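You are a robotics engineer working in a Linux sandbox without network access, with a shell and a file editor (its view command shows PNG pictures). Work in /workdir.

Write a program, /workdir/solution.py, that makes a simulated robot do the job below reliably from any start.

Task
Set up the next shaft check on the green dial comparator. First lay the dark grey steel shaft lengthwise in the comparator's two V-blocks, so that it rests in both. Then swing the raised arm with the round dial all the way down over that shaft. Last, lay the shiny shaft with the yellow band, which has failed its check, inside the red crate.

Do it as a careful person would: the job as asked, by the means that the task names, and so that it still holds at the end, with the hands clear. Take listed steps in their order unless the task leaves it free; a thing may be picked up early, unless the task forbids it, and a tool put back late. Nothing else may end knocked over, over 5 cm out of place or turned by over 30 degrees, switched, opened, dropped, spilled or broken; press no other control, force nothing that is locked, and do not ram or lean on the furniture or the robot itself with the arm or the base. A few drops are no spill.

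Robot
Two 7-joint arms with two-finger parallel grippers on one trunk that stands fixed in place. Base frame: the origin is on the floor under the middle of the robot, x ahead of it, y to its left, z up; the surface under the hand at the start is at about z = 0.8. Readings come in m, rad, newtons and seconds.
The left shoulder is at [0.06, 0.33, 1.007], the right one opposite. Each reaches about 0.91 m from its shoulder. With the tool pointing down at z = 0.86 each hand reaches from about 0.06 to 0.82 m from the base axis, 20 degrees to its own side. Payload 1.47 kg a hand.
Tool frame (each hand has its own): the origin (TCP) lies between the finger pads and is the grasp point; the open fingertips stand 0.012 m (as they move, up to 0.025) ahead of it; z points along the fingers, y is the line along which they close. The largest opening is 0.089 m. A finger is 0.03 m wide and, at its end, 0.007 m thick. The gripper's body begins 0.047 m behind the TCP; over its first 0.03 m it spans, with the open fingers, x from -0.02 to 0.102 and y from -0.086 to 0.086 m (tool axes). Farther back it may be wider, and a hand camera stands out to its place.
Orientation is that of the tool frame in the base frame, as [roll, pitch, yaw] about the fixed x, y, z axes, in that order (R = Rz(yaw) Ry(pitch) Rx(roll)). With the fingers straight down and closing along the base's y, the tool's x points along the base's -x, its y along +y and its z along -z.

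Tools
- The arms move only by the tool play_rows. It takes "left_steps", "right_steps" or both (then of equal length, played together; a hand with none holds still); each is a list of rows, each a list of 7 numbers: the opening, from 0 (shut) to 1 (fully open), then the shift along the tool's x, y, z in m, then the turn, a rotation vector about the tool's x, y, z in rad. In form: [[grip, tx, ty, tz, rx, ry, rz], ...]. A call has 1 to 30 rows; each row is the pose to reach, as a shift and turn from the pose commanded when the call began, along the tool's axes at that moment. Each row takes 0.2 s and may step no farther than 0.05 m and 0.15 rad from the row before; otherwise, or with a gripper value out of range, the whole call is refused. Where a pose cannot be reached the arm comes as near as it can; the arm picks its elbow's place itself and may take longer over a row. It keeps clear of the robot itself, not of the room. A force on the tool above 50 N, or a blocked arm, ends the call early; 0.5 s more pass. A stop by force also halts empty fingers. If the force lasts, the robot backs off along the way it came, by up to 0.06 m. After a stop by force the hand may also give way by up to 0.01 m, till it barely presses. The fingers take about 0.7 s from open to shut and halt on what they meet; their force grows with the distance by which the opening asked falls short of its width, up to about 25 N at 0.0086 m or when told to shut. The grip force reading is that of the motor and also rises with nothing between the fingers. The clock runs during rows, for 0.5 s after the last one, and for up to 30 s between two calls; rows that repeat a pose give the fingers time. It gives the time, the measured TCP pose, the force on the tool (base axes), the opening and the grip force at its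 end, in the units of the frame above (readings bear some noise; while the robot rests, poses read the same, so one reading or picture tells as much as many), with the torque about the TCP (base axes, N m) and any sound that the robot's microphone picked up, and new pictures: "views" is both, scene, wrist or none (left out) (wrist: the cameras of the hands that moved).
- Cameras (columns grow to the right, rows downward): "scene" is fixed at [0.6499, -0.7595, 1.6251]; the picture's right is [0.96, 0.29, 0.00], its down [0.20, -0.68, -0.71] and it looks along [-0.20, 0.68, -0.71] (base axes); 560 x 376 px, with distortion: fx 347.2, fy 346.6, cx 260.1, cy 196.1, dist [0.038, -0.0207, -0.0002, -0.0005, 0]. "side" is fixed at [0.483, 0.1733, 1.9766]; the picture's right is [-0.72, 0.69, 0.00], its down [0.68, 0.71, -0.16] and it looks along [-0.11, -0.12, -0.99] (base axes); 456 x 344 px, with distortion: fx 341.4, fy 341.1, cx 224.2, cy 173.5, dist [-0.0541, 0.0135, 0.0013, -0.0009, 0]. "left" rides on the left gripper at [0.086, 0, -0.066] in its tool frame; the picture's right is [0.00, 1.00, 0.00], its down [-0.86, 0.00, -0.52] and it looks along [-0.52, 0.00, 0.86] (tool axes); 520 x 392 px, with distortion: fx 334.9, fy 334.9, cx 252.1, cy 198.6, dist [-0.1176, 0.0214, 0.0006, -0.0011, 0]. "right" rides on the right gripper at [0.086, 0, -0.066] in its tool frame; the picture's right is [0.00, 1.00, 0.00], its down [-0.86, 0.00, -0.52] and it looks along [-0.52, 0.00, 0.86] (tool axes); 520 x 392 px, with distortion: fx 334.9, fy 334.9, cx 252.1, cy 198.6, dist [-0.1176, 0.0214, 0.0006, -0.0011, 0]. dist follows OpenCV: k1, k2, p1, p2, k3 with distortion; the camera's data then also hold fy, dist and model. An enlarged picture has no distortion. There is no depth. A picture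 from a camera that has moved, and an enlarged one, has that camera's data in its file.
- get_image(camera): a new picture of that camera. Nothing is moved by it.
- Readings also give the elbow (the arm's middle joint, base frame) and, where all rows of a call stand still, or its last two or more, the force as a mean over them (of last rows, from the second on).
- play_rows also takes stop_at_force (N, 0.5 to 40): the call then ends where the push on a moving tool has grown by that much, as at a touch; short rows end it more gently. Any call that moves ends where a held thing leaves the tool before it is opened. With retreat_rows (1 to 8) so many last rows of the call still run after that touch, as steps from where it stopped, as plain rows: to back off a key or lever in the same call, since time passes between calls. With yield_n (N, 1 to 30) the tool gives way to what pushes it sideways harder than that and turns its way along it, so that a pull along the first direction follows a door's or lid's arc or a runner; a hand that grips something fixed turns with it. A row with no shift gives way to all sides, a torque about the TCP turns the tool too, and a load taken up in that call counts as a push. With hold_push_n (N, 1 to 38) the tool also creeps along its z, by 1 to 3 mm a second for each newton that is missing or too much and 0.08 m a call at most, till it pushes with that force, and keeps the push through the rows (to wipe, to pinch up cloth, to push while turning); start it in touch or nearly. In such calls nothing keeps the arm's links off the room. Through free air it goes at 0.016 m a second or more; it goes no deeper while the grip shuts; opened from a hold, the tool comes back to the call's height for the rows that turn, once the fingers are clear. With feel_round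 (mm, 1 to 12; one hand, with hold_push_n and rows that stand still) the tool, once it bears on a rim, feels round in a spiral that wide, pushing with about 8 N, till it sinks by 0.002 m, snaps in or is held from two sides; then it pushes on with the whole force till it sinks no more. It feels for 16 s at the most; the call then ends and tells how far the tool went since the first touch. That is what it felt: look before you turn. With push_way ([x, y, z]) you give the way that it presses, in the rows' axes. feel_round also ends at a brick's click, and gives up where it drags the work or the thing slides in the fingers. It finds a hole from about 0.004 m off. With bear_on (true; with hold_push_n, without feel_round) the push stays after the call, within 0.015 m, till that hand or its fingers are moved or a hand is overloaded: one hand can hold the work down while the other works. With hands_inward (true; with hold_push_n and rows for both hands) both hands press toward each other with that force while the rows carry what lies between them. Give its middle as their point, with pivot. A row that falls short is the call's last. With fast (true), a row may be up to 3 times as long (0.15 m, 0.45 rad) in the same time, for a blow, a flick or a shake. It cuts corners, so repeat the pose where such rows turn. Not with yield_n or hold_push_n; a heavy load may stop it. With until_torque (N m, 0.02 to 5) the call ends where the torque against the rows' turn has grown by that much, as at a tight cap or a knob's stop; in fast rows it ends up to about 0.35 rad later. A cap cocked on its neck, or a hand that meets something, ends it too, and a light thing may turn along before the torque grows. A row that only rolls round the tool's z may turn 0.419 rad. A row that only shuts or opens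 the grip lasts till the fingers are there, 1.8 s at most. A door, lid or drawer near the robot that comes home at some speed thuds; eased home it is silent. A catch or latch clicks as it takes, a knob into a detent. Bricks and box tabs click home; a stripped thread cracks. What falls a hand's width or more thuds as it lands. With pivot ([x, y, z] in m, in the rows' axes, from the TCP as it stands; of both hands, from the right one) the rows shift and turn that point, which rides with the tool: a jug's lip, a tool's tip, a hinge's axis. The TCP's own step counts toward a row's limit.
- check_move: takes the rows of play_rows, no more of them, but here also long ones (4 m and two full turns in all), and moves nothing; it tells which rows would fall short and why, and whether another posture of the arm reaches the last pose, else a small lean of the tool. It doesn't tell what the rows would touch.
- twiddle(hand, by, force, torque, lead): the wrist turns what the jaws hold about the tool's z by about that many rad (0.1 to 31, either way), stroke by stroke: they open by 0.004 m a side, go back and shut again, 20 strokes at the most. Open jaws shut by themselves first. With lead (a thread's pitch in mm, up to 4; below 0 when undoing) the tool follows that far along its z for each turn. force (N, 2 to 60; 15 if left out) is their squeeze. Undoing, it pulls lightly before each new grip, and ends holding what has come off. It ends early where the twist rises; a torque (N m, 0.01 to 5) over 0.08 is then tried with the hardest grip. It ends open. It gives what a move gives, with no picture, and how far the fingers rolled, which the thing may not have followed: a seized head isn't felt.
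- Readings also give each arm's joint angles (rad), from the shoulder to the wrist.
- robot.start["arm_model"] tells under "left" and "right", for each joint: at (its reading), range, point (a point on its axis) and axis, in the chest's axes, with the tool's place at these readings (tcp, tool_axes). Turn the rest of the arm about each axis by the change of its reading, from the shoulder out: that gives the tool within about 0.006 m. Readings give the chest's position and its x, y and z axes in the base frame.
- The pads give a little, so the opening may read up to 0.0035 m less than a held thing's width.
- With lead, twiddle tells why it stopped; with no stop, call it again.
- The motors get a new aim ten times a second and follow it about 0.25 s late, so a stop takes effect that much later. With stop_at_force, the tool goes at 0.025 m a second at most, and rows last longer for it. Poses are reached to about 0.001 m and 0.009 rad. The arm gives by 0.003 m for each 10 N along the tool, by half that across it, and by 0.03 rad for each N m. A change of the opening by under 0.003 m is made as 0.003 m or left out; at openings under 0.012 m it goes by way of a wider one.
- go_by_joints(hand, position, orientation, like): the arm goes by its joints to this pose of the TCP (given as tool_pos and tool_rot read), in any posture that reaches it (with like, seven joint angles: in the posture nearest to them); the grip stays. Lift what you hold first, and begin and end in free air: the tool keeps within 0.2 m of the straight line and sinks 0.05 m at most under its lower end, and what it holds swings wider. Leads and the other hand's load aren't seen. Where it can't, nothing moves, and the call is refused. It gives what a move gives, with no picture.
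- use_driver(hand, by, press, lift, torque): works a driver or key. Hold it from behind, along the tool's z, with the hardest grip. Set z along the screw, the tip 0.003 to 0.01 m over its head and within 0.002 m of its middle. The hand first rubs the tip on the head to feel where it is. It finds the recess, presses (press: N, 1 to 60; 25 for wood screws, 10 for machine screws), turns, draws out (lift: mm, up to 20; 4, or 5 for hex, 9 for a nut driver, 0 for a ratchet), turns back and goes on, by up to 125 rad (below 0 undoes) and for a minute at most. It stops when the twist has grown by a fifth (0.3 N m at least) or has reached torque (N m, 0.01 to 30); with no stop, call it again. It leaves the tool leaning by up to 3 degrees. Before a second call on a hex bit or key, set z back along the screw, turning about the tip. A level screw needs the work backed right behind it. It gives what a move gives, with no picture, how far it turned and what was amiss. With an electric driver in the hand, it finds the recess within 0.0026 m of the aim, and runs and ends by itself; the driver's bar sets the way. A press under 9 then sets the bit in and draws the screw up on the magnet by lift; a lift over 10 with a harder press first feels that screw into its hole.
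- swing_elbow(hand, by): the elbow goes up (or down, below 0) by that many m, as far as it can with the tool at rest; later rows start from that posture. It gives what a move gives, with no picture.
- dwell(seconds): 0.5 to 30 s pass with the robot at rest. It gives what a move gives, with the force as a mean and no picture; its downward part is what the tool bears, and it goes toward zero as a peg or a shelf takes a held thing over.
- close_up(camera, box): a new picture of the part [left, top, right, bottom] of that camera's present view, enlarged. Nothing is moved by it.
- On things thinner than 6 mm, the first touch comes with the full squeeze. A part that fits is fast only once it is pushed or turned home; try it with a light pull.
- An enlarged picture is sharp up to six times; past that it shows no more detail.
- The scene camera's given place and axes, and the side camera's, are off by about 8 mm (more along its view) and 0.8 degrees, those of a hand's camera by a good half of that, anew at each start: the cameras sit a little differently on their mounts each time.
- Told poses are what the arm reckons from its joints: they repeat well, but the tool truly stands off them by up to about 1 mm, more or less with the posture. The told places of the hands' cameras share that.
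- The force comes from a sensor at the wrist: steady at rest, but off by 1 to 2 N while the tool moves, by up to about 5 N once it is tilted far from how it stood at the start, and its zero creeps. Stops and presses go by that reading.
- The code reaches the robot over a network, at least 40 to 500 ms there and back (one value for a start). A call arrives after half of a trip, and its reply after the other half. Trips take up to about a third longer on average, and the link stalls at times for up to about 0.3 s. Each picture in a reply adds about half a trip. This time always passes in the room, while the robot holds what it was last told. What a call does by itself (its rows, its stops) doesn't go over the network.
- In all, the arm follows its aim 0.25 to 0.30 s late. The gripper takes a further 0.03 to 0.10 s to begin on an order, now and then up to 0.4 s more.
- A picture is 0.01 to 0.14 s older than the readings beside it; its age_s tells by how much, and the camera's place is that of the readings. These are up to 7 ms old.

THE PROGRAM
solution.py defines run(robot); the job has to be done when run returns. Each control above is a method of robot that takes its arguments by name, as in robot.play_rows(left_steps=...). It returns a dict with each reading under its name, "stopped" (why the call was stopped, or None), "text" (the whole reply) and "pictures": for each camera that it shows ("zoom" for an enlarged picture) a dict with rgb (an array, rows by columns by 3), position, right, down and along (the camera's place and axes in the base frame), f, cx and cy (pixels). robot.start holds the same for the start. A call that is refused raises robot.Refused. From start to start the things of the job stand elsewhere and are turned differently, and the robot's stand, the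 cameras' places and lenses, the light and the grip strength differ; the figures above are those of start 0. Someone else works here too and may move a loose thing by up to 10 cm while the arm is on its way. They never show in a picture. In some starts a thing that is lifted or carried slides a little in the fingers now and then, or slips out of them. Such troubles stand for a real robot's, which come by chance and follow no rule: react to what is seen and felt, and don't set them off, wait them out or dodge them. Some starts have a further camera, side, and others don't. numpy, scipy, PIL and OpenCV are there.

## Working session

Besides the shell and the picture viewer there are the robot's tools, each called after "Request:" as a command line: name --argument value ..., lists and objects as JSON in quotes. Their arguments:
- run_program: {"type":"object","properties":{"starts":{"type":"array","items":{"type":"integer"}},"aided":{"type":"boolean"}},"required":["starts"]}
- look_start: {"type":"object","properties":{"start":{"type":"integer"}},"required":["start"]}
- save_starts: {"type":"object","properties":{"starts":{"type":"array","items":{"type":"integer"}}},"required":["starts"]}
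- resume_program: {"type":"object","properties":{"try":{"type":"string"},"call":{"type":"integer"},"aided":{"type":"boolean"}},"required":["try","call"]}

Start 0 reads:
clock: 0.0
left_tool_pos: [0.3183, 0.0364, 1.1712]
left_tool_rot: [3.141, 0.0, -3.141]
left_wrist_force: [0.0, 0.0, 0.0]
left_moment: [0.0, 0.0, 0.0]
left_grip_width: 0.0889
left_gripper_force: 0.0
left_joint angles: [0.682, -0.237, 0.136, 1.698, 0.031, 1.677, -2.323]
left_elbow: [0.0411, 0.3359, 1.3039]
right_tool_pos: [0.3443, -0.3087, 1.1282]
right_tool_rot: [3.14, 0.002, -3.142]
right_wrist_force: [0.0, 0.0, 0.0]
right_moment: [0.0, 0.0, 0.0]
right_grip_width: 0.0889
right_gripper_force: 0.1
right_joint angles: [1.244, -0.908, -0.611, 2.089, -0.487, 1.826, -2.44]
right_elbow: [0.0231, -0.5332, 1.2211]
chest position: [-0.0001, 0.0001, 1.0071]
chest axes: [[1.0, -0.0002, 0.0], [0.0002, 1.0, 0.0], [0.0, 0.0, 1.0]]
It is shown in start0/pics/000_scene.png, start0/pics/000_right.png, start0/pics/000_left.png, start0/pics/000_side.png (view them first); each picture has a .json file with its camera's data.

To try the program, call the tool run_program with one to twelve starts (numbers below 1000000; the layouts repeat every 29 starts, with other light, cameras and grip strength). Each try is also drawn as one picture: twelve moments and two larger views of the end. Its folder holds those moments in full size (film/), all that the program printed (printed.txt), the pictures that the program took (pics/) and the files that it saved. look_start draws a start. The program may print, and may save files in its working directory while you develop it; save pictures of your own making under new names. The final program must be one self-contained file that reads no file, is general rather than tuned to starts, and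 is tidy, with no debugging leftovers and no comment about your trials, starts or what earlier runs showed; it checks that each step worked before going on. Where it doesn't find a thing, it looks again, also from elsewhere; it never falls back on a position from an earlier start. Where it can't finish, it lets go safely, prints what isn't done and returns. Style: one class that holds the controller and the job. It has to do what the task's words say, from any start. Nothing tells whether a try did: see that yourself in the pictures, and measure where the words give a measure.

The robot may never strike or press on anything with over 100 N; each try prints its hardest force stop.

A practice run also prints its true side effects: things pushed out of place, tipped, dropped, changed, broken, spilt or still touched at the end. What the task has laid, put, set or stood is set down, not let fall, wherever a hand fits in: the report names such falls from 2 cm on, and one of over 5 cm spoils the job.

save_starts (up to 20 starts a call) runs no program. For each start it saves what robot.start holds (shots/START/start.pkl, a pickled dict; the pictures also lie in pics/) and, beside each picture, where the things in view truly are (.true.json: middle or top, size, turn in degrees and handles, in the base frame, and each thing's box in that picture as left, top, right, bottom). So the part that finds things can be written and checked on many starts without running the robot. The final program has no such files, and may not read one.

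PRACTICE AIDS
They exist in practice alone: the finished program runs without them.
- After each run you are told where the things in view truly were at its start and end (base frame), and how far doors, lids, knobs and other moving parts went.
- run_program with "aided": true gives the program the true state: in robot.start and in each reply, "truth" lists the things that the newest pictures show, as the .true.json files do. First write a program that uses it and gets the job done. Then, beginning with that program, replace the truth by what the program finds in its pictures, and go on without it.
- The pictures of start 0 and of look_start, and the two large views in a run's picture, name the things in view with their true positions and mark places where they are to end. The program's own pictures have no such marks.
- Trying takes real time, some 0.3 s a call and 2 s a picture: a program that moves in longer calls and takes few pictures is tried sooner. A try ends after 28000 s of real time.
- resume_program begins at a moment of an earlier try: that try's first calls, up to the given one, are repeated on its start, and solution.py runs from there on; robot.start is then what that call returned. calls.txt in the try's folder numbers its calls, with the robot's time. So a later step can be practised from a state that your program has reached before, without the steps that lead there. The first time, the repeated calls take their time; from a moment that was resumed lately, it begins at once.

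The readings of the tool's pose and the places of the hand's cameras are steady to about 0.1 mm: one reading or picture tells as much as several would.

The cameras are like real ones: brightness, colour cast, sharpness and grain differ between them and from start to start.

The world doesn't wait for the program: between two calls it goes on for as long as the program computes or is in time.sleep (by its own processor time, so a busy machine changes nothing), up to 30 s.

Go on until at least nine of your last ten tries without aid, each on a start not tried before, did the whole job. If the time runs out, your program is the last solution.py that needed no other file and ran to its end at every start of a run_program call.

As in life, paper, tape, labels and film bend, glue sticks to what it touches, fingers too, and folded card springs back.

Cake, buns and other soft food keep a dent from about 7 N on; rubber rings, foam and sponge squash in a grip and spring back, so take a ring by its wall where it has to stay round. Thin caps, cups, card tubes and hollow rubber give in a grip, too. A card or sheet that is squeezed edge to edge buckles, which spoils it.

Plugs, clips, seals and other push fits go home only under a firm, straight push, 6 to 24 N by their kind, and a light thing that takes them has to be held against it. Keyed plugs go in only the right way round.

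```bash
cd /workdir; ls -laR . | head -50; cat start0/pics/*.json; nproc; python3 -c "import cv2, scipy, numpy; print(cv2.__version__, scipy.__version__, numpy.__version__)"
```

```text
.:
total 16
drwxr-xr-x  4 agent agent 4096 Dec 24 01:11 .
drwxr-xr-x 22 root  root  4096 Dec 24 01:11 ..
drwxr-xr-x  2 agent agent 4096 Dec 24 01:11 pics
drwxr-xr-x  3 agent agent 4096 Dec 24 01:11 start0

./pics:
total 8
drwxr-xr-x 2 agent agent 4096 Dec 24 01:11 .
drwxr-xr-x 4 agent agent 4096 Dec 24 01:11 ..

./start0:
total 12
drwxr-xr-x 3 agent agent 4096 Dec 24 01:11 .
drwxr-xr-x 4 agent agent 4096 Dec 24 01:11 ..
drwxr-xr-x 2 agent agent 4096 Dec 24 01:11 pics

./start0/pics:
total 1096
drwxr-xr-x 2 agent agent   4096 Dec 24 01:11 .
drwxr-xr-x 3 agent agent   4096 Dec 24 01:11 ..
-rw-r--r-- 1 agent agent    274 Jan  1  1970 000_left.json
-rw-r--r-- 1 agent agent 314196 Jan  1  1970 000_left.png
-rw-r--r-- 1 agent agent    275 Jan  1  1970 000_right.json
-rw-r--r-- 1 agent agent 266207 Jan  1  1970 000_right.png
-rw-r--r-- 1 agent agent    274 Jan  1  1970 000_scene.json
-rw-r--r-- 1 agent agent 279822 Jan  1  1970 000_scene.png
-rw-r--r-- 1 agent agent    276 Jan  1  1970 000_side.json
-rw-r--r-- 1 agent agent 230149 Jan  1  1970 000_side.png
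{"position": [0.2315, 0.0358, 1.2387], "right": [0.0006, 1.0, -0.0012], "down": [0.8554, 0.0001, 0.5179], "along": [0.518, -0.0013, -0.8554], "f": 334.9, "cx": 252.1, "cy": 198.6, "fy": 334.9, "dist": [-0.1176, 0.0214, 0.0006, -0.0011, 0], "model": "radial", "age_s": 0.034}{"position": [0.2573, -0.3079, 1.1943], "right": [0.0001, 1.0, 0.0007], "down": [0.8546, -0.0005, 0.5193], "along": [0.5193, 0.0006, -0.8546], "f": 334.9, "cx": 252.1, "cy": 198.6, "fy": 334.9, "dist": [-0.1176, 0.0214, 0.0006, -0.0011, 0], "model": "radial", "age_s": 0.054}{"position": [0.6499, -0.7595, 1.6251], "right": [0.9582, 0.286, 0.0], "down": [0.2026, -0.6785, -0.7061], "along": [-0.202, 0.6766, -0.7081], "f": 347.2, "cx": 260.1, "cy": 196.1, "fy": 346.6, "dist": [0.038, -0.0207, -0.0002, -0.0005, 0], "model": "radial", "age_s": 0.05}{"position": [0.483, 0.1733, 1.9766], "right": [-0.7241, 0.6897, 0.0], "down": [0.6803, 0.7142, -0.1646], "along": [-0.1136, -0.1192, -0.9864], "f": 341.4, "cx": 224.2, "cy": 173.5, "fy": 341.1, "dist": [-0.0541, 0.0135, 0.0013, -0.0009, 0], "model": "radial", "age_s": 0.043}2
4.12.0 1.16.1 2.3.5
```

View /workdir/start0/pics/000_scene.png

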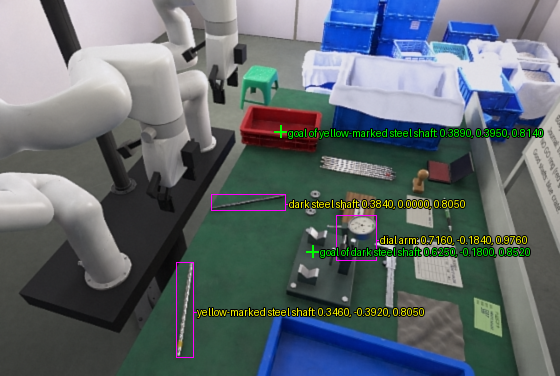

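View /workdir/start0/pics/000_side.png

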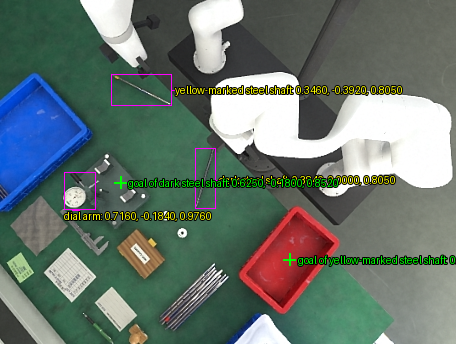

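View /workdir/start0/pics/000_left.png

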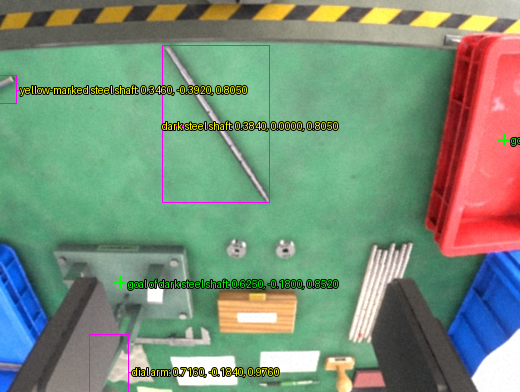

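View /workdir/start0/pics/000_right.png

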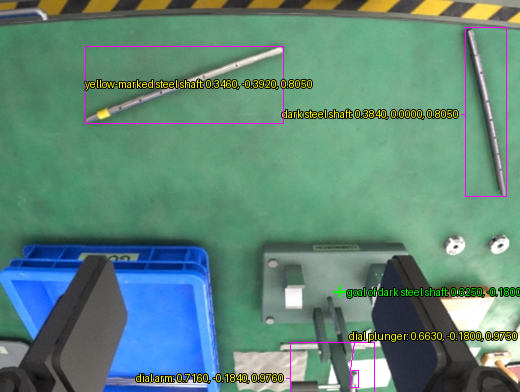

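Request:
save_starts --starts '[0,1,2,3,4,5,6,7,8,9,10,11,12,13,14,15,16,17,18,19]'

```text
shots/0: start.pkl, pics/000_scene.true.json, pics/000_right.true.json, pics/000_left.true.json, pics/000_side.true.json
shots/1: start.pkl, pics/000_scene.true.json, pics/000_right.true.json, pics/000_left.true.json, pics/000_side.true.json
shots/2: start.pkl, pics/000_scene.true.json, pics/000_right.true.json, pics/000_left.true.json, pics/000_side.true.json
shots/3: start.pkl, pics/000_scene.true.json, pics/000_right.true.json, pics/000_left.true.json, pics/000_side.true.json
shots/4: start.pkl, pics/000_scene.true.json, pics/000_right.true.json, pics/000_left.true.json, pics/000_side.true.json
shots/5: start.pkl, pics/000_scene.true.json, pics/000_right.true.json, pics/000_left.true.json, pics/000_side.true.json
shots/6: start.pkl, pics/000_scene.true.json, pics/000_right.true.json, pics/000_left.true.json, pics/000_side.true.json
shots/7: start.pkl, pics/000_scene.true.json, pics/000_right.true.json, pics/000_left.true.json, pics/000_side.true.json
shots/8: start.pkl, pics/000_scene.true.json, pics/000_right.true.json, pics/000_left.true.json, pics/000_side.true.json
shots/9: start.pkl, pics/000_scene.true.json, pics/000_right.true.json, pics/000_left.true.json, pics/000_side.true.json
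shots/10: start.pkl, pics/000_scene.true.json, pics/000_right.true.json, pics/000_left.true.json, pics/000_side.true.json
shots/11: start.pkl, pics/000_scene.true.json, pics/000_right.true.json, pics/000_left.true.json, pics/000_side.true.json
shots/12: start.pkl, pics/000_scene.true.json, pics/000_right.true.json, pics/000_left.true.json, pics/000_side.true.json
shots/13: start.pkl, pics/000_scene.true.json, pics/000_right.true.json, pics/000_left.true.json, pics/000_side.true.json
shots/14: start.pkl, pics/000_scene.true.json, pics/000_right.true.json, pics/000_left.true.json, pics/000_side.true.json
shots/15: start.pkl, pics/000_scene.true.json, pics/000_right.true.json, pics/000_left.true.json, pics/000_side.true.json
shots/16: start.pkl, pics/000_scene.true.json, pics/000_right.true.json, pics/000_left.true.json, pics/000_side.true.json
shots/17: start.pkl, pics/000_scene.true.json, pics/000_right.true.json, pics/000_left.true.json, pics/000_side.true.json
shots/18: start.pkl, pics/000_scene.true.json, pics/000_right.true.json, pics/000_left.true.json, pics/000_side.true.json
shots/19: start.pkl, pics/000_scene.true.json, pics/000_right.true.json, pics/000_left.true.json, pics/000_side.true.json
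```

Request:
look_start --start 1

```text
clock: 0.0
left_tool_pos: [0.3828, 0.0818, 1.1771]
left_tool_rot: [-3.141, 0.0, 3.14]
left_wrist_force: [0.0, 0.0, 0.0]
left_moment: [0.0, 0.0, 0.0]
left_grip_width: 0.0888
left_gripper_force: 0.0
left_joint angles: [0.628, -0.175, 0.023, 1.621, 0.003, 1.695, -2.491]
left_elbow: [0.0601, 0.3291, 1.3052]
right_tool_pos: [0.3527, -0.1701, 1.1806]
right_tool_rot: [-3.138, 0.0, 3.14]
right_wrist_force: [0.0, 0.0, 0.0]
right_moment: [0.0, 0.0, 0.0]
right_grip_width: 0.0888
right_gripper_force: 0.1
right_joint angles: [1.225, -0.485, -0.48, 1.812, -0.225, 1.766, -2.389]
right_elbow: [0.0499, -0.4278, 1.288]
chest position: [0.0, 0.0, 1.0071]
chest axes: [[1.0, -0.0002, 0.0], [0.0002, 1.0, 0.0], [0.0, 0.0, 1.0]]
pictures: runs/002_start1/pics/000_scene.png, runs/002_start1/pics/000_right.png, runs/002_start1/pics/000_left.png, runs/002_start1/pics/000_side.png
```

```bash
cd /workdir; cat shots/0/pics/000_scene.true.json; echo; cat shots/0/pics/000_right.true.json; echo; ls shots/0/pics; python3 -c "
import pickle
d=pickle.load(open('shots/0/start.pkl','rb'))
for k,v in d.items():
    if k=='pictures':
        for c,p in v.items(): print(c,{a:(b if a!='rgb' else b.shape) for a,b in p.items()})
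    else: print(k,repr(v))
"
```

```text
{"time_s": 0.0, "things": [{"name": "dark steel shaft", "centre": [0.384, 0.0, 0.805], "size": [0.25, 0.01, 0.01], "yaw": -150.0, "tilt": 0, "foot_top_z": [0.8, 0.81], "box": [211, 194, 285, 210]}, {"name": "V-blocks of the comparator", "top": [0.625, -0.18, 0.852], "size": [0.26, 0.024], "yaw": -90.0}, {"name": "dial arm", "centre": [0.716, -0.184, 0.976], "handles": [[0.693, -0.238, 0.965]], "moves": "turns", "axis": [0.0, 1.0, 0.0], "pivot": [0.71, -0.18, 0.9], "now": 75.0, "shut_open": [0.0, 100.0], "box": [336, 215, 376, 260]}, {"name": "yellow-marked steel shaft", "centre": [0.346, -0.392, 0.805], "size": [0.25, 0.009, 0.009], "yaw": 108.0, "tilt": 0, "foot_top_z": [0.8, 0.809], "box": [176, 262, 193, 357]}, {"name": "red reject crate", "top": [0.389, 0.395, 0.814], "size": [0.26, 0.15], "yaw": -175.0}, {"name": "dial plunger", "centre": [0.663, -0.18, 0.975], "moves": "slides", "axis": [0.97, 0.0, 0.26], "now": -0.0, "shut_open": [0.0, 0.008]}]}
{"time_s": 0.0, "things": [{"name": "dark steel shaft", "centre": [0.384, 0.0, 0.805], "size": [0.25, 0.01, 0.01], "yaw": -150.0, "tilt": 0, "foot_top_z": [0.8, 0.81], "box": [465, 27, 506, 196]}, {"name": "V-blocks of the comparator", "top": [0.625, -0.18, 0.852], "size": [0.26, 0.024], "yaw": -90.0}, {"name": "dial arm", "centre": [0.716, -0.184, 0.976], "handles": [[0.693, -0.238, 0.965]], "moves": "turns", "axis": [0.0, 1.0, 0.0], "pivot": [0.71, -0.18, 0.9], "now": 75.0, "shut_open": [0.0, 100.0], "box": [290, 342, 374, 419]}, {"name": "yellow-marked steel shaft", "centre": [0.346, -0.392, 0.805], "size": [0.25, 0.009, 0.009], "yaw": 108.0, "tilt": 0, "foot_top_z": [0.8, 0.809], "box": [85, 46, 283, 123]}, {"name": "red reject crate", "top": [0.389, 0.395, 0.814], "size": [0.26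, 0.15], "yaw": -175.0}, {"name": "dial plunger", "centre": [0.663, -0.18, 0.975], "moves": "slides", "axis": [0.97, 0.0, 0.26], "now": -0.0, "shut_open": [0.0, 0.008], "box": [350, 370, 358, 387]}]}
000_left.json
000_left.png
000_left.true.json
000_right.json
000_right.png
000_right.true.json
000_scene.json
000_scene.png
000_scene.true.json
000_side.json
000_side.png
000_side.true.json
stopped None
text 'clock: 0.0\nleft_tool_pos: [0.3183, 0.0364, 1.1712]\nleft_tool_rot: [3.141, 0.0, -3.141]\nleft_wrist_force: [0.0, 0.0, 0.0]\nleft_moment: [0.0, 0.0, 0.0]\nleft_grip_width: 0.0889\nleft_gripper_force: 0.0\nleft_joint angles: [0.682, -0.237, 0.136, 1.698, 0.031, 1.677, -2.323]\nleft_elbow: [0.0411, 0.3359, 1.3039]\nright_tool_pos: [0.3443, -0.3087, 1.1282]\nright_tool_rot: [3.14, 0.002, -3.142]\nright_wrist_force: [0.0, 0.0, 0.0]\nright_moment: [0.0, 0.0, 0.0]\nright_grip_width: 0.0889\nright_gripper_force: 0.1\nright_joint angles: [1.244, -0.908, -0.611, 2.089, -0.487, 1.826, -2.44]\nright_elbow: [0.0231, -0.5332, 1.2211]\nchest position: [-0.0001, 0.0001, 1.0071]\nchest axes: [[1.0, -0.0002, 0.0], [0.0002, 1.0, 0.0], [0.0, 0.0, 1.0]]'
clock 0.0
left_tool_pos [0.3183, 0.0364, 1.1712]
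left_tool_rot [3.141, 0.0, -3.141]
left_wrist_force [0.0, 0.0, 0.0]
left_moment [0.0, 0.0, 0.0]
left_grip_width 0.0889
left_gripper_force 0.0
left_joint angles [0.682, -0.237, 0.136, 1.698, 0.031, 1.677, -2.323]
left_elbow [0.0411, 0.3359, 1.3039]
right_tool_pos [0.3443, -0.3087, 1.1282]
right_tool_rot [3.14, 0.002, -3.142]
right_wrist_force [0.0, 0.0, 0.0]
right_moment [0.0, 0.0, 0.0]
right_grip_width 0.0889
right_gripper_force 0.1
right_joint angles [1.244, -0.908, -0.611, 2.089, -0.487, 1.826, -2.44]
right_elbow [0.0231, -0.5332, 1.2211]
chest position [-0.0001, 0.0001, 1.0071]
chest axes [[1.0, -0.0002, 0.0], [0.0002, 1.0, 0.0], [0.0, 0.0, 1.0]]
scene {'position': array([ 0.6499, -0.7595,  1.6251]), 'right': array([0.9582, 0.286 , 0.    ]), 'down': array([ 0.2026, -0.6785, -0.7061]), 'along': array([-0.202 ,  0.6766, -0.7081]), 'f': 347.2, 'cx': 260.1, 'cy': 196.1, 'fy': 346.6, 'dist': array([ 0.038 , -0.0207, -0.0002, -0.0005,  0.    ]), 'model': 'radial', 'age_s': 0.05, 'rgb': (376, 560, 3)}
right {'position': array([ 0.2573, -0.3079,  1.1943]), 'right': array([1.e-04, 1.e+00, 7.e-04]), 'down': array([ 8.546e-01, -5.000e-04,  5.193e-01]), 'along': array([ 5.193e-01,  6.000e-04, -8.546e-01]), 'f': 334.9, 'cx': 252.1, 'cy': 198.6, 'fy': 334.9, 'dist': array([-0.1176,  0.0214,  0.0006, -0.0011,  0.    ]), 'model': 'radial', 'age_s': 0.054, 'rgb': (392, 520, 3)}
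left {'position': array([0.2315, 0.0358, 1.2387]), 'right': array([ 6.0e-04,  1.0e+00, -1.2e-03]), 'down': array([8.554e-01, 1.000e-04, 5.179e-01]), 'along': array([ 0.518 , -0.0013, -0.8554]), 'f': 334.9, 'cx': 252.1, 'cy': 198.6, 'fy': 334.9, 'dist': array([-0.1176,  0.0214,  0.0006, -0.0011,  0.    ]), 'model': 'radial', 'age_s': 0.034, 'rgb': (392, 520, 3)}
side {'position': array([0.483 , 0.1733, 1.9766]), 'right': array([-0.7241,  0.6897,  0.    ]), 'down': array([ 0.6803,  0.7142, -0.1646]), 'along': array([-0.1136, -0.1192, -0.9864]), 'f': 341.4, 'cx': 224.2, 'cy': 173.5, 'fy': 341.1, 'dist': array([-0.0541,  0.0135,  0.0013, -0.0009,  0.    ]), 'model': 'radial', 'age_s': 0.043, 'rgb': (344, 456, 3)}
arm_model {'left': {'at': [0.6826, -0.23771, 0.13631, 1.69873, 0.03211, 1.67796, -2.32303], 'range': [[-3.05433, 3.05433], [-2.02458, 2.05949], [-3.05433, 3.05433], [-0.05236, 3.15905], [-3.05433, 3.05433], [-1.65806, 3.10669], [-3.05433, 3.05433]], 'point': [[0.06, 0.33, 0.0], [0.06, 0.33, 0.0], [0.0065, 0.3735, 0.2848], [0.0412, 0.3361, 0.297], [0.2663, 0.0918, 0.4108], [0.2663, 0.0918, 0.4108], [0.3183, 0.0363, 0.3138]], 'axis': [[0.0, 0.0, -1.0], [0.6309, 0.7759, 0.0], [0.1827, -0.1485, -0.9719], [0.7275, 0.6854, 0.032], [-0.6792, 0.726, -0.1074], [0.7302, 0.6832, 0.0002], [-0.0004, 0.0002, 1.0]], 'slides': [False, False, False, False, False, False, False], 'tcp': [0.3184, 0.0363, 0.164], 'tool_axes': [[-1.0, 0.0001, -0.0004], [0.0001, 1.0, -0.0002], [0.0004, -0.0002, -1.0]]}, 'right': {'at': [1.2439, -0.90687, -0.61139, 2.08898, -0.4866, 1.82614, -2.44032], 'range': [[-3.05433, 3.05433], [-2.02458, 2.05949], [-3.05433, 3.05433], [-0.05236, 3.15905], [-3.05433, 3.05433], [-1.65806, 3.10669], [-3.05433, 3.05433]], 'point': [[0.06, -0.33, 0.0], [0.06, -0.33, 0.0],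 [-0.0141, -0.5485, 0.1805], [0.0229, -0.5331, 0.2144], [0.2858, -0.3583, 0.368], [0.2858, -0.3583, 0.368], [0.3441, -0.309, 0.2712]], 'axis': [[0.0, 0.0, 1.0], [-0.947, 0.3212, 0.0], [-0.253, -0.7459, 0.6162], [-0.6619, 0.5979, 0.4521], [0.7383, 0.6244, 0.2552], [-0.6457, 0.7636, -0.0001], [0.0021, 0.0016, -1.0]], 'slides': [False, False, False, False, False, False, False], 'tcp': [0.3444, -0.3088, 0.1214], 'tool_axes': [[-1.0, -0.0006, -0.0021], [-0.0006, 1.0, 0.0016], [0.0021, 0.0016, -1.0]]}}
```

Request:
save_starts --starts '[20,21,22,23,24,25,26,27,28,29,30,31,32,33,34,35,36,37,38,39]'

```text
shots/20: start.pkl, pics/000_scene.true.json, pics/000_right.true.json, pics/000_left.true.json, pics/000_side.true.json
shots/21: start.pkl, pics/000_scene.true.json, pics/000_right.true.json, pics/000_left.true.json, pics/000_side.true.json
shots/22: start.pkl, pics/000_scene.true.json, pics/000_right.true.json, pics/000_left.true.json, pics/000_side.true.json
shots/23: start.pkl, pics/000_scene.true.json, pics/000_right.true.json, pics/000_left.true.json, pics/000_side.true.json
shots/24: start.pkl, pics/000_scene.true.json, pics/000_right.true.json, pics/000_left.true.json, pics/000_side.true.json
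shots/25: start.pkl, pics/000_scene.true.json, pics/000_right.true.json, pics/000_left.true.json, pics/000_side.true.json
shots/26: start.pkl, pics/000_scene.true.json, pics/000_right.true.json, pics/000_left.true.json, pics/000_side.true.json
shots/27: start.pkl, pics/000_scene.true.json, pics/000_right.true.json, pics/000_left.true.json, pics/000_side.true.json
shots/28: start.pkl, pics/000_scene.true.json, pics/000_right.true.json, pics/000_left.true.json, pics/000_side.true.json
shots/29: start.pkl, pics/000_scene.true.json, pics/000_right.true.json, pics/000_left.true.json, pics/000_side.true.json
shots/30: start.pkl, pics/000_scene.true.json, pics/000_right.true.json, pics/000_left.true.json, pics/000_side.true.json
shots/31: start.pkl, pics/000_scene.true.json, pics/000_right.true.json, pics/000_left.true.json, pics/000_side.true.json
shots/32: start.pkl, pics/000_scene.true.json, pics/000_right.true.json, pics/000_left.true.json, pics/000_side.true.json
shots/33: start.pkl, pics/000_scene.true.json, pics/000_right.true.json, pics/000_left.true.json, pics/000_side.true.json
shots/34: start.pkl, pics/000_scene.true.json, pics/000_right.true.json, pics/000_left.true.json, pics/000_side.true.json
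shots/35: start.pkl, pics/000_scene.true.json, pics/000_right.true.json, pics/000_left.true.json, pics/000_side.true.json
shots/36: start.pkl, pics/000_scene.true.json, pics/000_right.true.json, pics/000_left.true.json, pics/000_side.true.json
shots/37: start.pkl, pics/000_scene.true.json, pics/000_right.true.json, pics/000_left.true.json, pics/000_side.true.json
shots/38: start.pkl, pics/000_scene.true.json, pics/000_right.true.json, pics/000_left.true.json, pics/000_side.true.json
shots/39: start.pkl, pics/000_scene.true.json, pics/000_right.true.json, pics/000_left.true.json, pics/000_side.true.json
```

```bash
cd /workdir; mkdir -p dev; cat > dev/summ.py <<'E'
import json,glob,pickle,os,sys
for s in sorted(int(x) for x in os.listdir('shots')):
    T={}
    for f in glob.glob(f'shots/{s}/pics/*.true.json'):
        for t in json.load(open(f))['things']: T[t['name']]=t
    d=pickle.load(open(f'shots/{s}/start.pkl','rb'))
    g=lambda n,*k:[T.get(n,{}).get(a) for a in k]
    print(s,'side' in d['pictures'],'D',*g('dark steel shaft','centre','size','yaw'),'Y',*g('yellow-marked steel shaft','centre','size','yaw'),'C',*g('red reject crate','top','size','yaw'))
    print('     V',*g('V-blocks of the comparator','top','size','yaw'),'A',*g('dial arm','pivot','handles','axis','now','shut_open'), set(T)-{'dark steel shaft','yellow-marked steel shaft','red reject crate','V-blocks of the comparator','dial arm','dial plunger'})
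E
python3 dev/summ.py
```

```text
0 True D [0.384, 0.0, 0.805] [0.25, 0.01, 0.01] -150.0 Y [0.346, -0.392, 0.805] [0.25, 0.009, 0.009] 108.0 C [0.389, 0.395, 0.814] [0.26, 0.15] -175.0
     V [0.625, -0.18, 0.852] [0.26, 0.024] -90.0 A [0.71, -0.18, 0.9] [[0.693, -0.238, 0.965]] [0.0, 1.0, 0.0] 75.0 [0.0, 100.0] set()
1 True D [0.492, -0.108, 0.805] [0.25, 0.01, 0.01] -79.0 Y [0.394, -0.09, 0.805] [0.25, 0.009, 0.009] 102.0 C [0.355, 0.25, 0.814] [0.26, 0.15] -100.0
     V [0.625, -0.08, 0.852] [0.26, 0.024] -90.0 A [0.71, -0.08, 0.9] [[0.693, -0.138, 0.965]] [0.0, 1.0, 0.0] 75.0 [0.0, 100.0] {'10 mm GO ring gauge', 'reject crate', '8 mm GO ring gauge'}
2 True D [0.411, -0.179, 0.805] [0.25, 0.01, 0.01] -96.0 Y [0.293, -0.154, 0.805] [0.25, 0.009, 0.009] 109.0 C [0.345, 0.34, 0.814] [0.26, 0.15] 117.0
     V [0.575, -0.13, 0.852] [0.26, 0.024] -90.0 A [0.66, -0.13, 0.9] [[0.643, -0.188, 0.965]] [0.0, 1.0, 0.0] 75.0 [0.0, 100.0] {'lid of the gauge case', '10 mm GO ring gauge', 'reject crate', '8 mm GO ring gauge'}
3 True D [0.506, -0.192, 0.805] [0.25, 0.01, 0.01] -71.0 Y [0.403, -0.203, 0.805] [0.25, 0.009, 0.009] -81.0 C [0.391, 0.205, 0.814] [0.26, 0.15] -104.0
     V [0.625, -0.13, 0.852] [0.26, 0.024] -90.0 A [0.71, -0.13, 0.9] [[0.693, -0.188, 0.965]] [0.0, 1.0, 0.0] 75.0 [0.0, 100.0] {'dial needle', '10 mm GO ring gauge', 'reject crate', '8 mm GO ring gauge'}
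4 True D [0.374, -0.301, 0.805] [0.25, 0.01, 0.01] 95.0 Y [0.457, -0.186, 0.805] [0.25, 0.009, 0.009] 68.0 C [0.343, 0.27, 0.814] [0.26, 0.15] 72.0
     V [0.575, -0.18, 0.852] [0.26, 0.024] -90.0 A [0.66, -0.18, 0.9] [[0.643, -0.238, 0.965]] [0.0, 1.0, 0.0] 75.0 [0.0, 100.0] {'reject crate', '8 mm GO ring gauge', 'lid of the gauge case', '10 mm GO ring gauge', 'wooden gauge case', 'steel shaft'}
5 True D [0.477, -0.154, 0.805] [0.25, 0.01, 0.01] 60.0 Y [0.381, -0.125, 0.805] [0.25, 0.009, 0.009] -95.0 C [0.421, 0.424, 0.814] [0.26, 0.15] -103.0
     V [0.625, -0.13, 0.852] [0.26, 0.024] -90.0 A [0.71, -0.13, 0.9] [[0.693, -0.188, 0.965]] [0.0, 1.0, 0.0] 75.0 [0.0, 100.0] {'10 mm GO ring gauge', '8 mm GO ring gauge'}
6 True D [0.459, -0.303, 0.805] [0.25, 0.01, 0.01] -80.0 Y [0.235, -0.139, 0.805] [0.25, 0.009, 0.009] 83.0 C [0.371, 0.337, 0.814] [0.26, 0.15] 106.0
     V [0.575, -0.13, 0.852] [0.26, 0.024] -90.0 A [0.66, -0.13, 0.9] [[0.643, -0.188, 0.965]] [0.0, 1.0, 0.0] 75.0 [0.0, 100.0] {'reject crate', '8 mm GO ring gauge', 'lid of the gauge case', '10 mm GO ring gauge', 'wooden gauge case'}
7 True D [0.42, -0.081, 0.805] [0.25, 0.01, 0.01] -122.0 Y [0.365, -0.247, 0.805] [0.25, 0.009, 0.009] -174.0 C [0.316, 0.199, 0.814] [0.26, 0.15] -95.0
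     V [0.575, -0.13, 0.852] [0.26, 0.024] -90.0 A [0.66, -0.13, 0.9] [[0.643, -0.188, 0.965]] [0.0, 1.0, 0.0] 75.0 [0.0, 100.0] {'reject crate', '8 mm GO ring gauge', 'lid of the gauge case', '10 mm GO ring gauge', 'wooden gauge case'}
8 True D [0.455, -0.162, 0.805] [0.25, 0.01, 0.01] 179.0 Y [0.289, -0.231, 0.805] [0.25, 0.009, 0.009] 86.0 C [0.431, 0.201, 0.814] [0.26, 0.15] 86.0
     V [0.625, -0.13, 0.852] [0.26, 0.024] -90.0 A [0.71, -0.13, 0.9] [[0.693, -0.188, 0.965]] [0.0, 1.0, 0.0] 75.0 [0.0, 100.0] {'reject crate', '8 mm GO ring gauge', 'lid of the gauge case', '10 mm GO ring gauge', 'wooden gauge case'}
9 True D [0.325, -0.262, 0.805] [0.25, 0.01, 0.01] 96.0 Y [0.394, -0.302, 0.805] [0.25, 0.009, 0.009] 95.0 C [0.452, 0.196, 0.814] [0.26, 0.15] -90.0
     V [0.625, -0.13, 0.852] [0.26, 0.024] -90.0 A [0.71, -0.13, 0.9] [[0.693, -0.188, 0.965]] [0.0, 1.0, 0.0] 75.0 [0.0, 100.0] {'reject crate', '8 mm GO ring gauge', 'lid of the gauge case', '10 mm GO ring gauge', 'wooden gauge case'}
10 True D [0.489, -0.182, 0.805] [0.25, 0.01, 0.01] 75.0 Y [0.313, -0.307, 0.805] [0.25, 0.009, 0.009] 107.0 C [0.373, 0.168, 0.814] [0.26, 0.15] 84.0
     V [0.575, -0.18, 0.852] [0.26, 0.024] -90.0 A [0.66, -0.18, 0.9] [[0.643, -0.238, 0.965]] [0.0, 1.0, 0.0] 75.0 [0.0, 100.0] {'reject crate', '8 mm GO ring gauge', 'lid of the gauge case', 'dial needle', '10 mm GO ring gauge', 'wooden gauge case', 'steel shaft'}
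11 True D [0.361, -0.093, 0.805] [0.25, 0.01, 0.01] 158.0 Y [0.338, -0.289, 0.805] [0.25, 0.009, 0.009] -58.0 C [0.394, 0.111, 0.814] [0.26, 0.15] 173.0
     V [0.625, -0.18, 0.852] [0.26, 0.024] -90.0 A [0.71, -0.18, 0.9] [[0.693, -0.238, 0.965]] [0.0, 1.0, 0.0] 75.0 [0.0, 100.0] {'reject crate'}
12 True D [0.387, -0.063, 0.805] [0.25, 0.01, 0.01] -65.0 Y [0.232, -0.144, 0.805] [0.25, 0.009, 0.009] 85.0 C [0.333, 0.233, 0.814] [0.26, 0.15] -91.0
     V [0.575, -0.13, 0.852] [0.26, 0.024] -90.0 A [0.66, -0.13, 0.9] [[0.643, -0.188, 0.965]] [0.0, 1.0, 0.0] 75.0 [0.0, 100.0] {'10 mm GO ring gauge', 'reject crate', '8 mm GO ring gauge'}
13 True D [0.432, -0.41, 0.805] [0.25, 0.01, 0.01] -37.0 Y [0.475, -0.142, 0.805] [0.25, 0.009, 0.009] 53.0 C [0.402, 0.192, 0.814] [0.26, 0.15] 112.0
     V [0.625, -0.18, 0.852] [0.26, 0.024] -90.0 A [0.71, -0.18, 0.9] [[0.693, -0.238, 0.965]] [0.0, 1.0, 0.0] 75.0 [0.0, 100.0] {'10 mm GO ring gauge', 'reject crate', '8 mm GO ring gauge'}
14 True D [0.438, 0.011, 0.805] [0.25, 0.01, 0.01] -69.0 Y [0.371, -0.336, 0.805] [0.25, 0.009, 0.009] 177.0 C [0.379, 0.267, 0.814] [0.26, 0.15] 180.0
     V [0.625, -0.13, 0.852] [0.26, 0.024] -90.0 A [0.71, -0.13, 0.9] [[0.693, -0.188, 0.965]] [0.0, 1.0, 0.0] 75.0 [0.0, 100.0] {'reject crate', '8 mm GO ring gauge'}
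15 True D [0.404, -0.078, 0.805] [0.25, 0.01, 0.01] 84.0 Y [0.297, -0.196, 0.805] [0.25, 0.009, 0.009] -64.0 C [0.319, 0.383, 0.814] [0.26, 0.15] -106.0
     V [0.575, -0.13, 0.852] [0.26, 0.024] -90.0 A [0.66, -0.13, 0.9] [[0.643, -0.188, 0.965]] [0.0, 1.0, 0.0] 75.0 [0.0, 100.0] {'reject crate', '8 mm GO ring gauge', 'lid of the gauge case', '10 mm GO ring gauge', 'wooden gauge case'}
16 True D [0.503, -0.125, 0.805] [0.25, 0.01, 0.01] -86.0 Y [0.372, -0.153, 0.805] [0.25, 0.009, 0.009] -112.0 C [0.391, 0.208, 0.814] [0.26, 0.15] -7.0
     V [0.625, -0.13, 0.852] [0.26, 0.024] -90.0 A [0.71, -0.13, 0.9] [[0.693, -0.188, 0.965]] [0.0, 1.0, 0.0] 75.0 [0.0, 100.0] {'10 mm GO ring gauge', 'reject crate', '8 mm GO ring gauge'}
17 True D [0.507, -0.294, 0.805] [0.25, 0.01, 0.01] 77.0 Y [0.386, -0.125, 0.805] [0.25, 0.009, 0.009] 77.0 C [0.388, 0.198, 0.814] [0.26, 0.15] 86.0
     V [0.625, -0.18, 0.852] [0.26, 0.024] -90.0 A [0.71, -0.18, 0.9] [[0.693, -0.238, 0.965]] [0.0, 1.0, 0.0] 75.0 [0.0, 100.0] {'10 mm GO ring gauge', 'reject crate', '8 mm GO ring gauge'}
18 True D [0.449, -0.219, 0.805] [0.25, 0.01, 0.01] 63.0 Y [0.293, -0.258, 0.805] [0.25, 0.009, 0.009] 79.0 C [0.349, 0.409, 0.814] [0.26, 0.15] -117.0
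     V [0.575, -0.13, 0.852] [0.26, 0.024] -90.0 A [0.66, -0.13, 0.9] [[0.643, -0.188, 0.965]] [0.0, 1.0, 0.0] 75.0 [0.0, 100.0] {'reject crate', '8 mm GO ring gauge', 'lid of the gauge case', '10 mm GO ring gauge', 'wooden gauge case'}
19 True D [0.449, -0.112, 0.805] [0.25, 0.01, 0.01] -104.0 Y [0.272, -0.158, 0.805] [0.25, 0.009, 0.009] 62.0 C [0.331, 0.255, 0.814] [0.26, 0.15] -70.0
     V [0.575, -0.08, 0.852] [0.26, 0.024] -90.0 A [0.66, -0.08, 0.9] [[0.643, -0.138, 0.965]] [0.0, 1.0, 0.0] 75.0 [0.0, 100.0] {'10 mm GO ring gauge', 'reject crate', '8 mm GO ring gauge'}
20 True D [0.438, -0.264, 0.805] [0.25, 0.01, 0.01] -8.0 Y [0.385, -0.349, 0.805] [0.25, 0.009, 0.009] 12.0 C [0.358, 0.206, 0.814] [0.26, 0.15] -98.0
     V [0.625, -0.13, 0.852] [0.26, 0.024] -90.0 A [0.71, -0.13, 0.9] [[0.693, -0.188, 0.965]] [0.0, 1.0, 0.0] 75.0 [0.0, 100.0] {'10 mm GO ring gauge', 'reject crate', '8 mm GO ring gauge'}
21 True D [0.43, -0.185, 0.805] [0.25, 0.01, 0.01] 105.0 Y [0.272, -0.282, 0.805] [0.25, 0.009, 0.009] -65.0 C [0.36, 0.15, 0.814] [0.26, 0.15] -90.0
     V [0.575, -0.18, 0.852] [0.26, 0.024] -90.0 A [0.66, -0.18, 0.9] [[0.643, -0.238, 0.965]] [0.0, 1.0, 0.0] 75.0 [0.0, 100.0] {'reject crate', '8 mm GO ring gauge', 'lid of the gauge case', 'dial needle', '10 mm GO ring gauge', 'wooden gauge case', 'steel shaft'}
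22 True D [0.401, -0.215, 0.805] [0.25, 0.01, 0.01] -89.0 Y [0.347, -0.223, 0.805] [0.25, 0.009, 0.009] -96.0 C [0.36, 0.2, 0.814] [0.26, 0.15] -90.0
     V [0.575, -0.13, 0.852] [0.26, 0.024] -90.0 A [0.66, -0.13, 0.9] [[0.643, -0.188, 0.965]] [0.0, 1.0, 0.0] 75.0 [0.0, 100.0] {'10 mm GO ring gauge', 'reject crate', '8 mm GO ring gauge'}
23 True D [0.516, 0.002, 0.805] [0.25, 0.01, 0.01] 10.0 Y [0.395, -0.368, 0.805] [0.25, 0.009, 0.009] 94.0 C [0.395, 0.208, 0.814] [0.26, 0.15] 83.0
     V [0.625, -0.13, 0.852] [0.26, 0.024] -90.0 A [0.71, -0.13, 0.9] [[0.693, -0.188, 0.965]] [0.0, 1.0, 0.0] 75.0 [0.0, 100.0] {'reject crate', '8 mm GO ring gauge', 'lid of the gauge case', '10 mm GO ring gauge', 'wooden gauge case'}
24 True D [0.494, -0.183, 0.805] [0.25, 0.01, 0.01] 114.0 Y [0.326, -0.207, 0.805] [0.25, 0.009, 0.009] 84.0 C [0.41, 0.2, 0.814] [0.26, 0.15] -90.0
     V [0.625, -0.13, 0.852] [0.26, 0.024] -90.0 A [0.71, -0.13, 0.9] [[0.693, -0.188, 0.965]] [0.0, 1.0, 0.0] 75.0 [0.0, 100.0] {'10 mm GO ring gauge', 'reject crate', '8 mm GO ring gauge'}
25 True D [0.457, -0.084, 0.805] [0.25, 0.01, 0.01] -58.0 Y [0.386, -0.263, 0.805] [0.25, 0.009, 0.009] 175.0 C [0.347, 0.472, 0.814] [0.26, 0.15] -112.0
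     V [0.575, -0.08, 0.852] [0.26, 0.024] -90.0 A [0.66, -0.08, 0.9] [[0.643, -0.138, 0.965]] [0.0, 1.0, 0.0] 75.0 [0.0, 100.0] {'10 mm GO ring gauge', '8 mm GO ring gauge'}
26 True D [0.292, -0.206, 0.805] [0.25, 0.01, 0.01] -91.0 Y [0.546, -0.269, 0.805] [0.25, 0.009, 0.009] -12.0 C [0.412, 0.367, 0.814] [0.26, 0.15] 108.0
     V [0.625, -0.13, 0.852] [0.26, 0.024] -90.0 A [0.71, -0.13, 0.9] [[0.693, -0.188, 0.965]] [0.0, 1.0, 0.0] 75.0 [0.0, 100.0] {'dial needle', '10 mm GO ring gauge', '8 mm GO ring gauge'}
27 True D [0.466, -0.155, 0.805] [0.25, 0.01, 0.01] 89.0 Y [0.348, -0.264, 0.805] [0.25, 0.009, 0.009] -68.0 C [0.387, 0.151, 0.814] [0.26, 0.15] -8.0
     V [0.625, -0.13, 0.852] [0.26, 0.024] -90.0 A [0.71, -0.13, 0.9] [[0.693, -0.188, 0.965]] [0.0, 1.0, 0.0] 75.0 [0.0, 100.0] {'reject crate', '8 mm GO ring gauge', 'lid of the gauge case', 'dial needle', '10 mm GO ring gauge'}
28 True D [0.467, -0.341, 0.805] [0.25, 0.01, 0.01] 49.0 Y [0.333, -0.129, 0.805] [0.25, 0.009, 0.009] 50.0 C [0.396, 0.188, 0.814] [0.26, 0.15] 100.0
     V [0.625, -0.18, 0.852] [0.26, 0.024] -90.0 A [0.71, -0.18, 0.9] [[0.693, -0.238, 0.965]] [0.0, 1.0, 0.0] 75.0 [0.0, 100.0] {'10 mm GO ring gauge', 'reject crate', '8 mm GO ring gauge'}
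29 True D [0.384, 0.0, 0.805] [0.25, 0.01, 0.01] -150.0 Y [0.346, -0.392, 0.805] [0.25, 0.009, 0.009] 109.0 C [0.389, 0.395, 0.814] [0.26, 0.15] -174.0
     V [0.625, -0.18, 0.852] [0.26, 0.024] -90.0 A [0.71, -0.18, 0.9] [[0.693, -0.238, 0.965]] [0.0, 1.0, 0.0] 75.0 [0.0, 100.0] {'lid of the gauge case', 'wooden gauge case', '10 mm GO ring gauge', '8 mm GO ring gauge'}
30 True D [0.492, -0.108, 0.805] [0.25, 0.01, 0.01] -79.0 Y [0.394, -0.09, 0.805] [0.25, 0.009, 0.009] 102.0 C [0.355, 0.25, 0.814] [0.26, 0.15] -100.0
     V [0.625, -0.08, 0.852] [0.26, 0.024] -90.0 A [0.71, -0.08, 0.9] [[0.693, -0.138, 0.965]] [0.0, 1.0, 0.0] 75.0 [0.0, 100.0] {'10 mm GO ring gauge', 'reject crate', '8 mm GO ring gauge'}
31 True D [0.411, -0.179, 0.805] [0.25, 0.01, 0.01] -96.0 Y [0.293, -0.154, 0.805] [0.25, 0.009, 0.009] 109.0 C [0.345, 0.34, 0.814] [0.26, 0.15] 117.0
     V [0.575, -0.13, 0.852] [0.26, 0.024] -90.0 A [0.66, -0.13, 0.9] [[0.643, -0.188, 0.965]] [0.0, 1.0, 0.0] 75.0 [0.0, 100.0] {'dial needle', '10 mm GO ring gauge', 'reject crate', '8 mm GO ring gauge'}
32 True D [0.506, -0.192, 0.805] [0.25, 0.01, 0.01] -71.0 Y [0.403, -0.203, 0.805] [0.25, 0.009, 0.009] -81.0 C [0.391, 0.205, 0.814] [0.26, 0.15] -104.0
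     V [0.625, -0.13, 0.852] [0.26, 0.024] -90.0 A [0.71, -0.13, 0.9] [[0.693, -0.188, 0.965]] [0.0, 1.0, 0.0] 75.0 [0.0, 100.0] {'10 mm GO ring gauge', 'reject crate', '8 mm GO ring gauge'}
33 True D [0.374, -0.301, 0.805] [0.25, 0.01, 0.01] 95.0 Y [0.457, -0.186, 0.805] [0.25, 0.009, 0.009] 68.0 C [0.343, 0.27, 0.814] [0.26, 0.15] 72.0
     V [0.575, -0.18, 0.852] [0.26, 0.024] -90.0 A [0.66, -0.18, 0.9] [[0.643, -0.238, 0.965]] [0.0, 1.0, 0.0] 75.0 [0.0, 100.0] {'8 mm GO ring gauge'}
34 True D [0.477, -0.154, 0.805] [0.25, 0.01, 0.01] 60.0 Y [0.381, -0.125, 0.805] [0.25, 0.009, 0.009] -95.0 C [0.421, 0.424, 0.814] [0.26, 0.15] -103.0
     V [0.625, -0.13, 0.852] [0.26, 0.024] -90.0 A [0.71, -0.13, 0.9] [[0.693, -0.188, 0.965]] [0.0, 1.0, 0.0] 75.0 [0.0, 100.0] {'10 mm GO ring gauge', '8 mm GO ring gauge'}
35 True D [0.459, -0.303, 0.805] [0.25, 0.01, 0.01] -80.0 Y [0.235, -0.139, 0.805] [0.25, 0.009, 0.009] 83.0 C [0.371, 0.337, 0.814] [0.26, 0.15] 106.0
     V [0.575, -0.13, 0.852] [0.26, 0.024] -90.0 A [0.66, -0.13, 0.9] [[0.643, -0.188, 0.965]] [0.0, 1.0, 0.0] 75.0 [0.0, 100.0] {'dial needle', '10 mm GO ring gauge', 'reject crate', '8 mm GO ring gauge'}
36 True D [0.42, -0.081, 0.805] [0.25, 0.01, 0.01] -122.0 Y [0.365, -0.247, 0.805] [0.25, 0.009, 0.009] -174.0 C [0.316, 0.199, 0.814] [0.26, 0.15] -95.0
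     V [0.575, -0.13, 0.852] [0.26, 0.024] -90.0 A [0.66, -0.13, 0.9] [[0.643, -0.188, 0.965]] [0.0, 1.0, 0.0] 75.0 [0.0, 100.0] {'reject crate', '8 mm GO ring gauge', 'lid of the gauge case', '10 mm GO ring gauge', 'wooden gauge case'}
37 True D [0.455, -0.162, 0.805] [0.25, 0.01, 0.01] 179.0 Y [0.289, -0.231, 0.805] [0.25, 0.009, 0.009] 86.0 C [0.431, 0.201, 0.814] [0.26, 0.15] 85.0
     V [0.625, -0.13, 0.852] [0.26, 0.024] -90.0 A [0.71, -0.13, 0.9] [[0.693, -0.188, 0.965]] [0.0, 1.0, 0.0] 75.0 [0.0, 100.0] {'10 mm GO ring gauge', 'reject crate', '8 mm GO ring gauge'}
38 True D [0.325, -0.262, 0.805] [0.25, 0.01, 0.01] 96.0 Y [0.394, -0.302, 0.805] [0.25, 0.009, 0.009] 95.0 C [0.452, 0.196, 0.814] [0.26, 0.15] -90.0
     V [0.625, -0.13, 0.852] [0.26, 0.024] -90.0 A [0.71, -0.13, 0.9] [[0.693, -0.188, 0.965]] [0.0, 1.0, 0.0] 75.0 [0.0, 100.0] {'10 mm GO ring gauge', 'reject crate', '8 mm GO ring gauge'}
39 True D [0.489, -0.182, 0.805] [0.25, 0.01, 0.01] 75.0 Y [0.313, -0.307, 0.805] [0.25, 0.009, 0.009] 107.0 C [0.373, 0.168, 0.814] [0.26, 0.15] 84.0
     V [0.575, -0.18, 0.852] [0.26, 0.024] -90.0 A [0.66, -0.18, 0.9] [[0.643, -0.238, 0.965]] [0.0, 1.0, 0.0] 75.0 [0.0, 100.0] {'reject crate', '8 mm GO ring gauge', 'lid of the gauge case', 'red-marked steel shaft', 'dial needle', '10 mm GO ring gauge', 'sliding jaw of the caliper', 'wooden gauge case', 'steel shaft'}
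```

```bash
cd /workdir; cat > dev/mont.py <<'E'
import sys,cv2,numpy as np
def mont(files,out,cols,scale=1.0,labels=None):
    ims=[cv2.imread(f) if isinstance(f,str) else f for f in files]
    h=max(i.shape[0] for i in ims);w=max(i.shape[1] for i in ims)
    rows=(len(ims)+cols-1)//cols
    M=np.zeros((rows*h,cols*w,3),np.uint8)
    for k,i in enumerate(ims):
        i=i.copy()
        if labels: cv2.putText(i,str(labels[k]),(5,20),0,0.6,(0,255,255),2)
        M[k//cols*h:k//cols*h+i.shape[0],k%cols*w:k%cols*w+i.shape[1]]=i
    if scale!=1: M=cv2.resize(M,None,fx=scale,fy=scale,interpolation=cv2.INTER_AREA if scale<1 else cv2.INTER_CUBIC)
    cv2.imwrite(out,M)
if __name__=='__main__':
    mont(sys.argv[4:],sys.argv[1],int(sys.argv[2]),float(sys.argv[3]),[f.split('/')[-1][:-4] for f in sys.argv[4:]])
E
cd dev; python3 -c "
from mont import mont
for c in ['scene','side','right','left']:
    S=list(range(1,13))
    mont([f'../shots/{s}/pics/000_{c}.png' for s in S],f'm_{c}.png',3,1,S)
"
```

```text
(no output)
```

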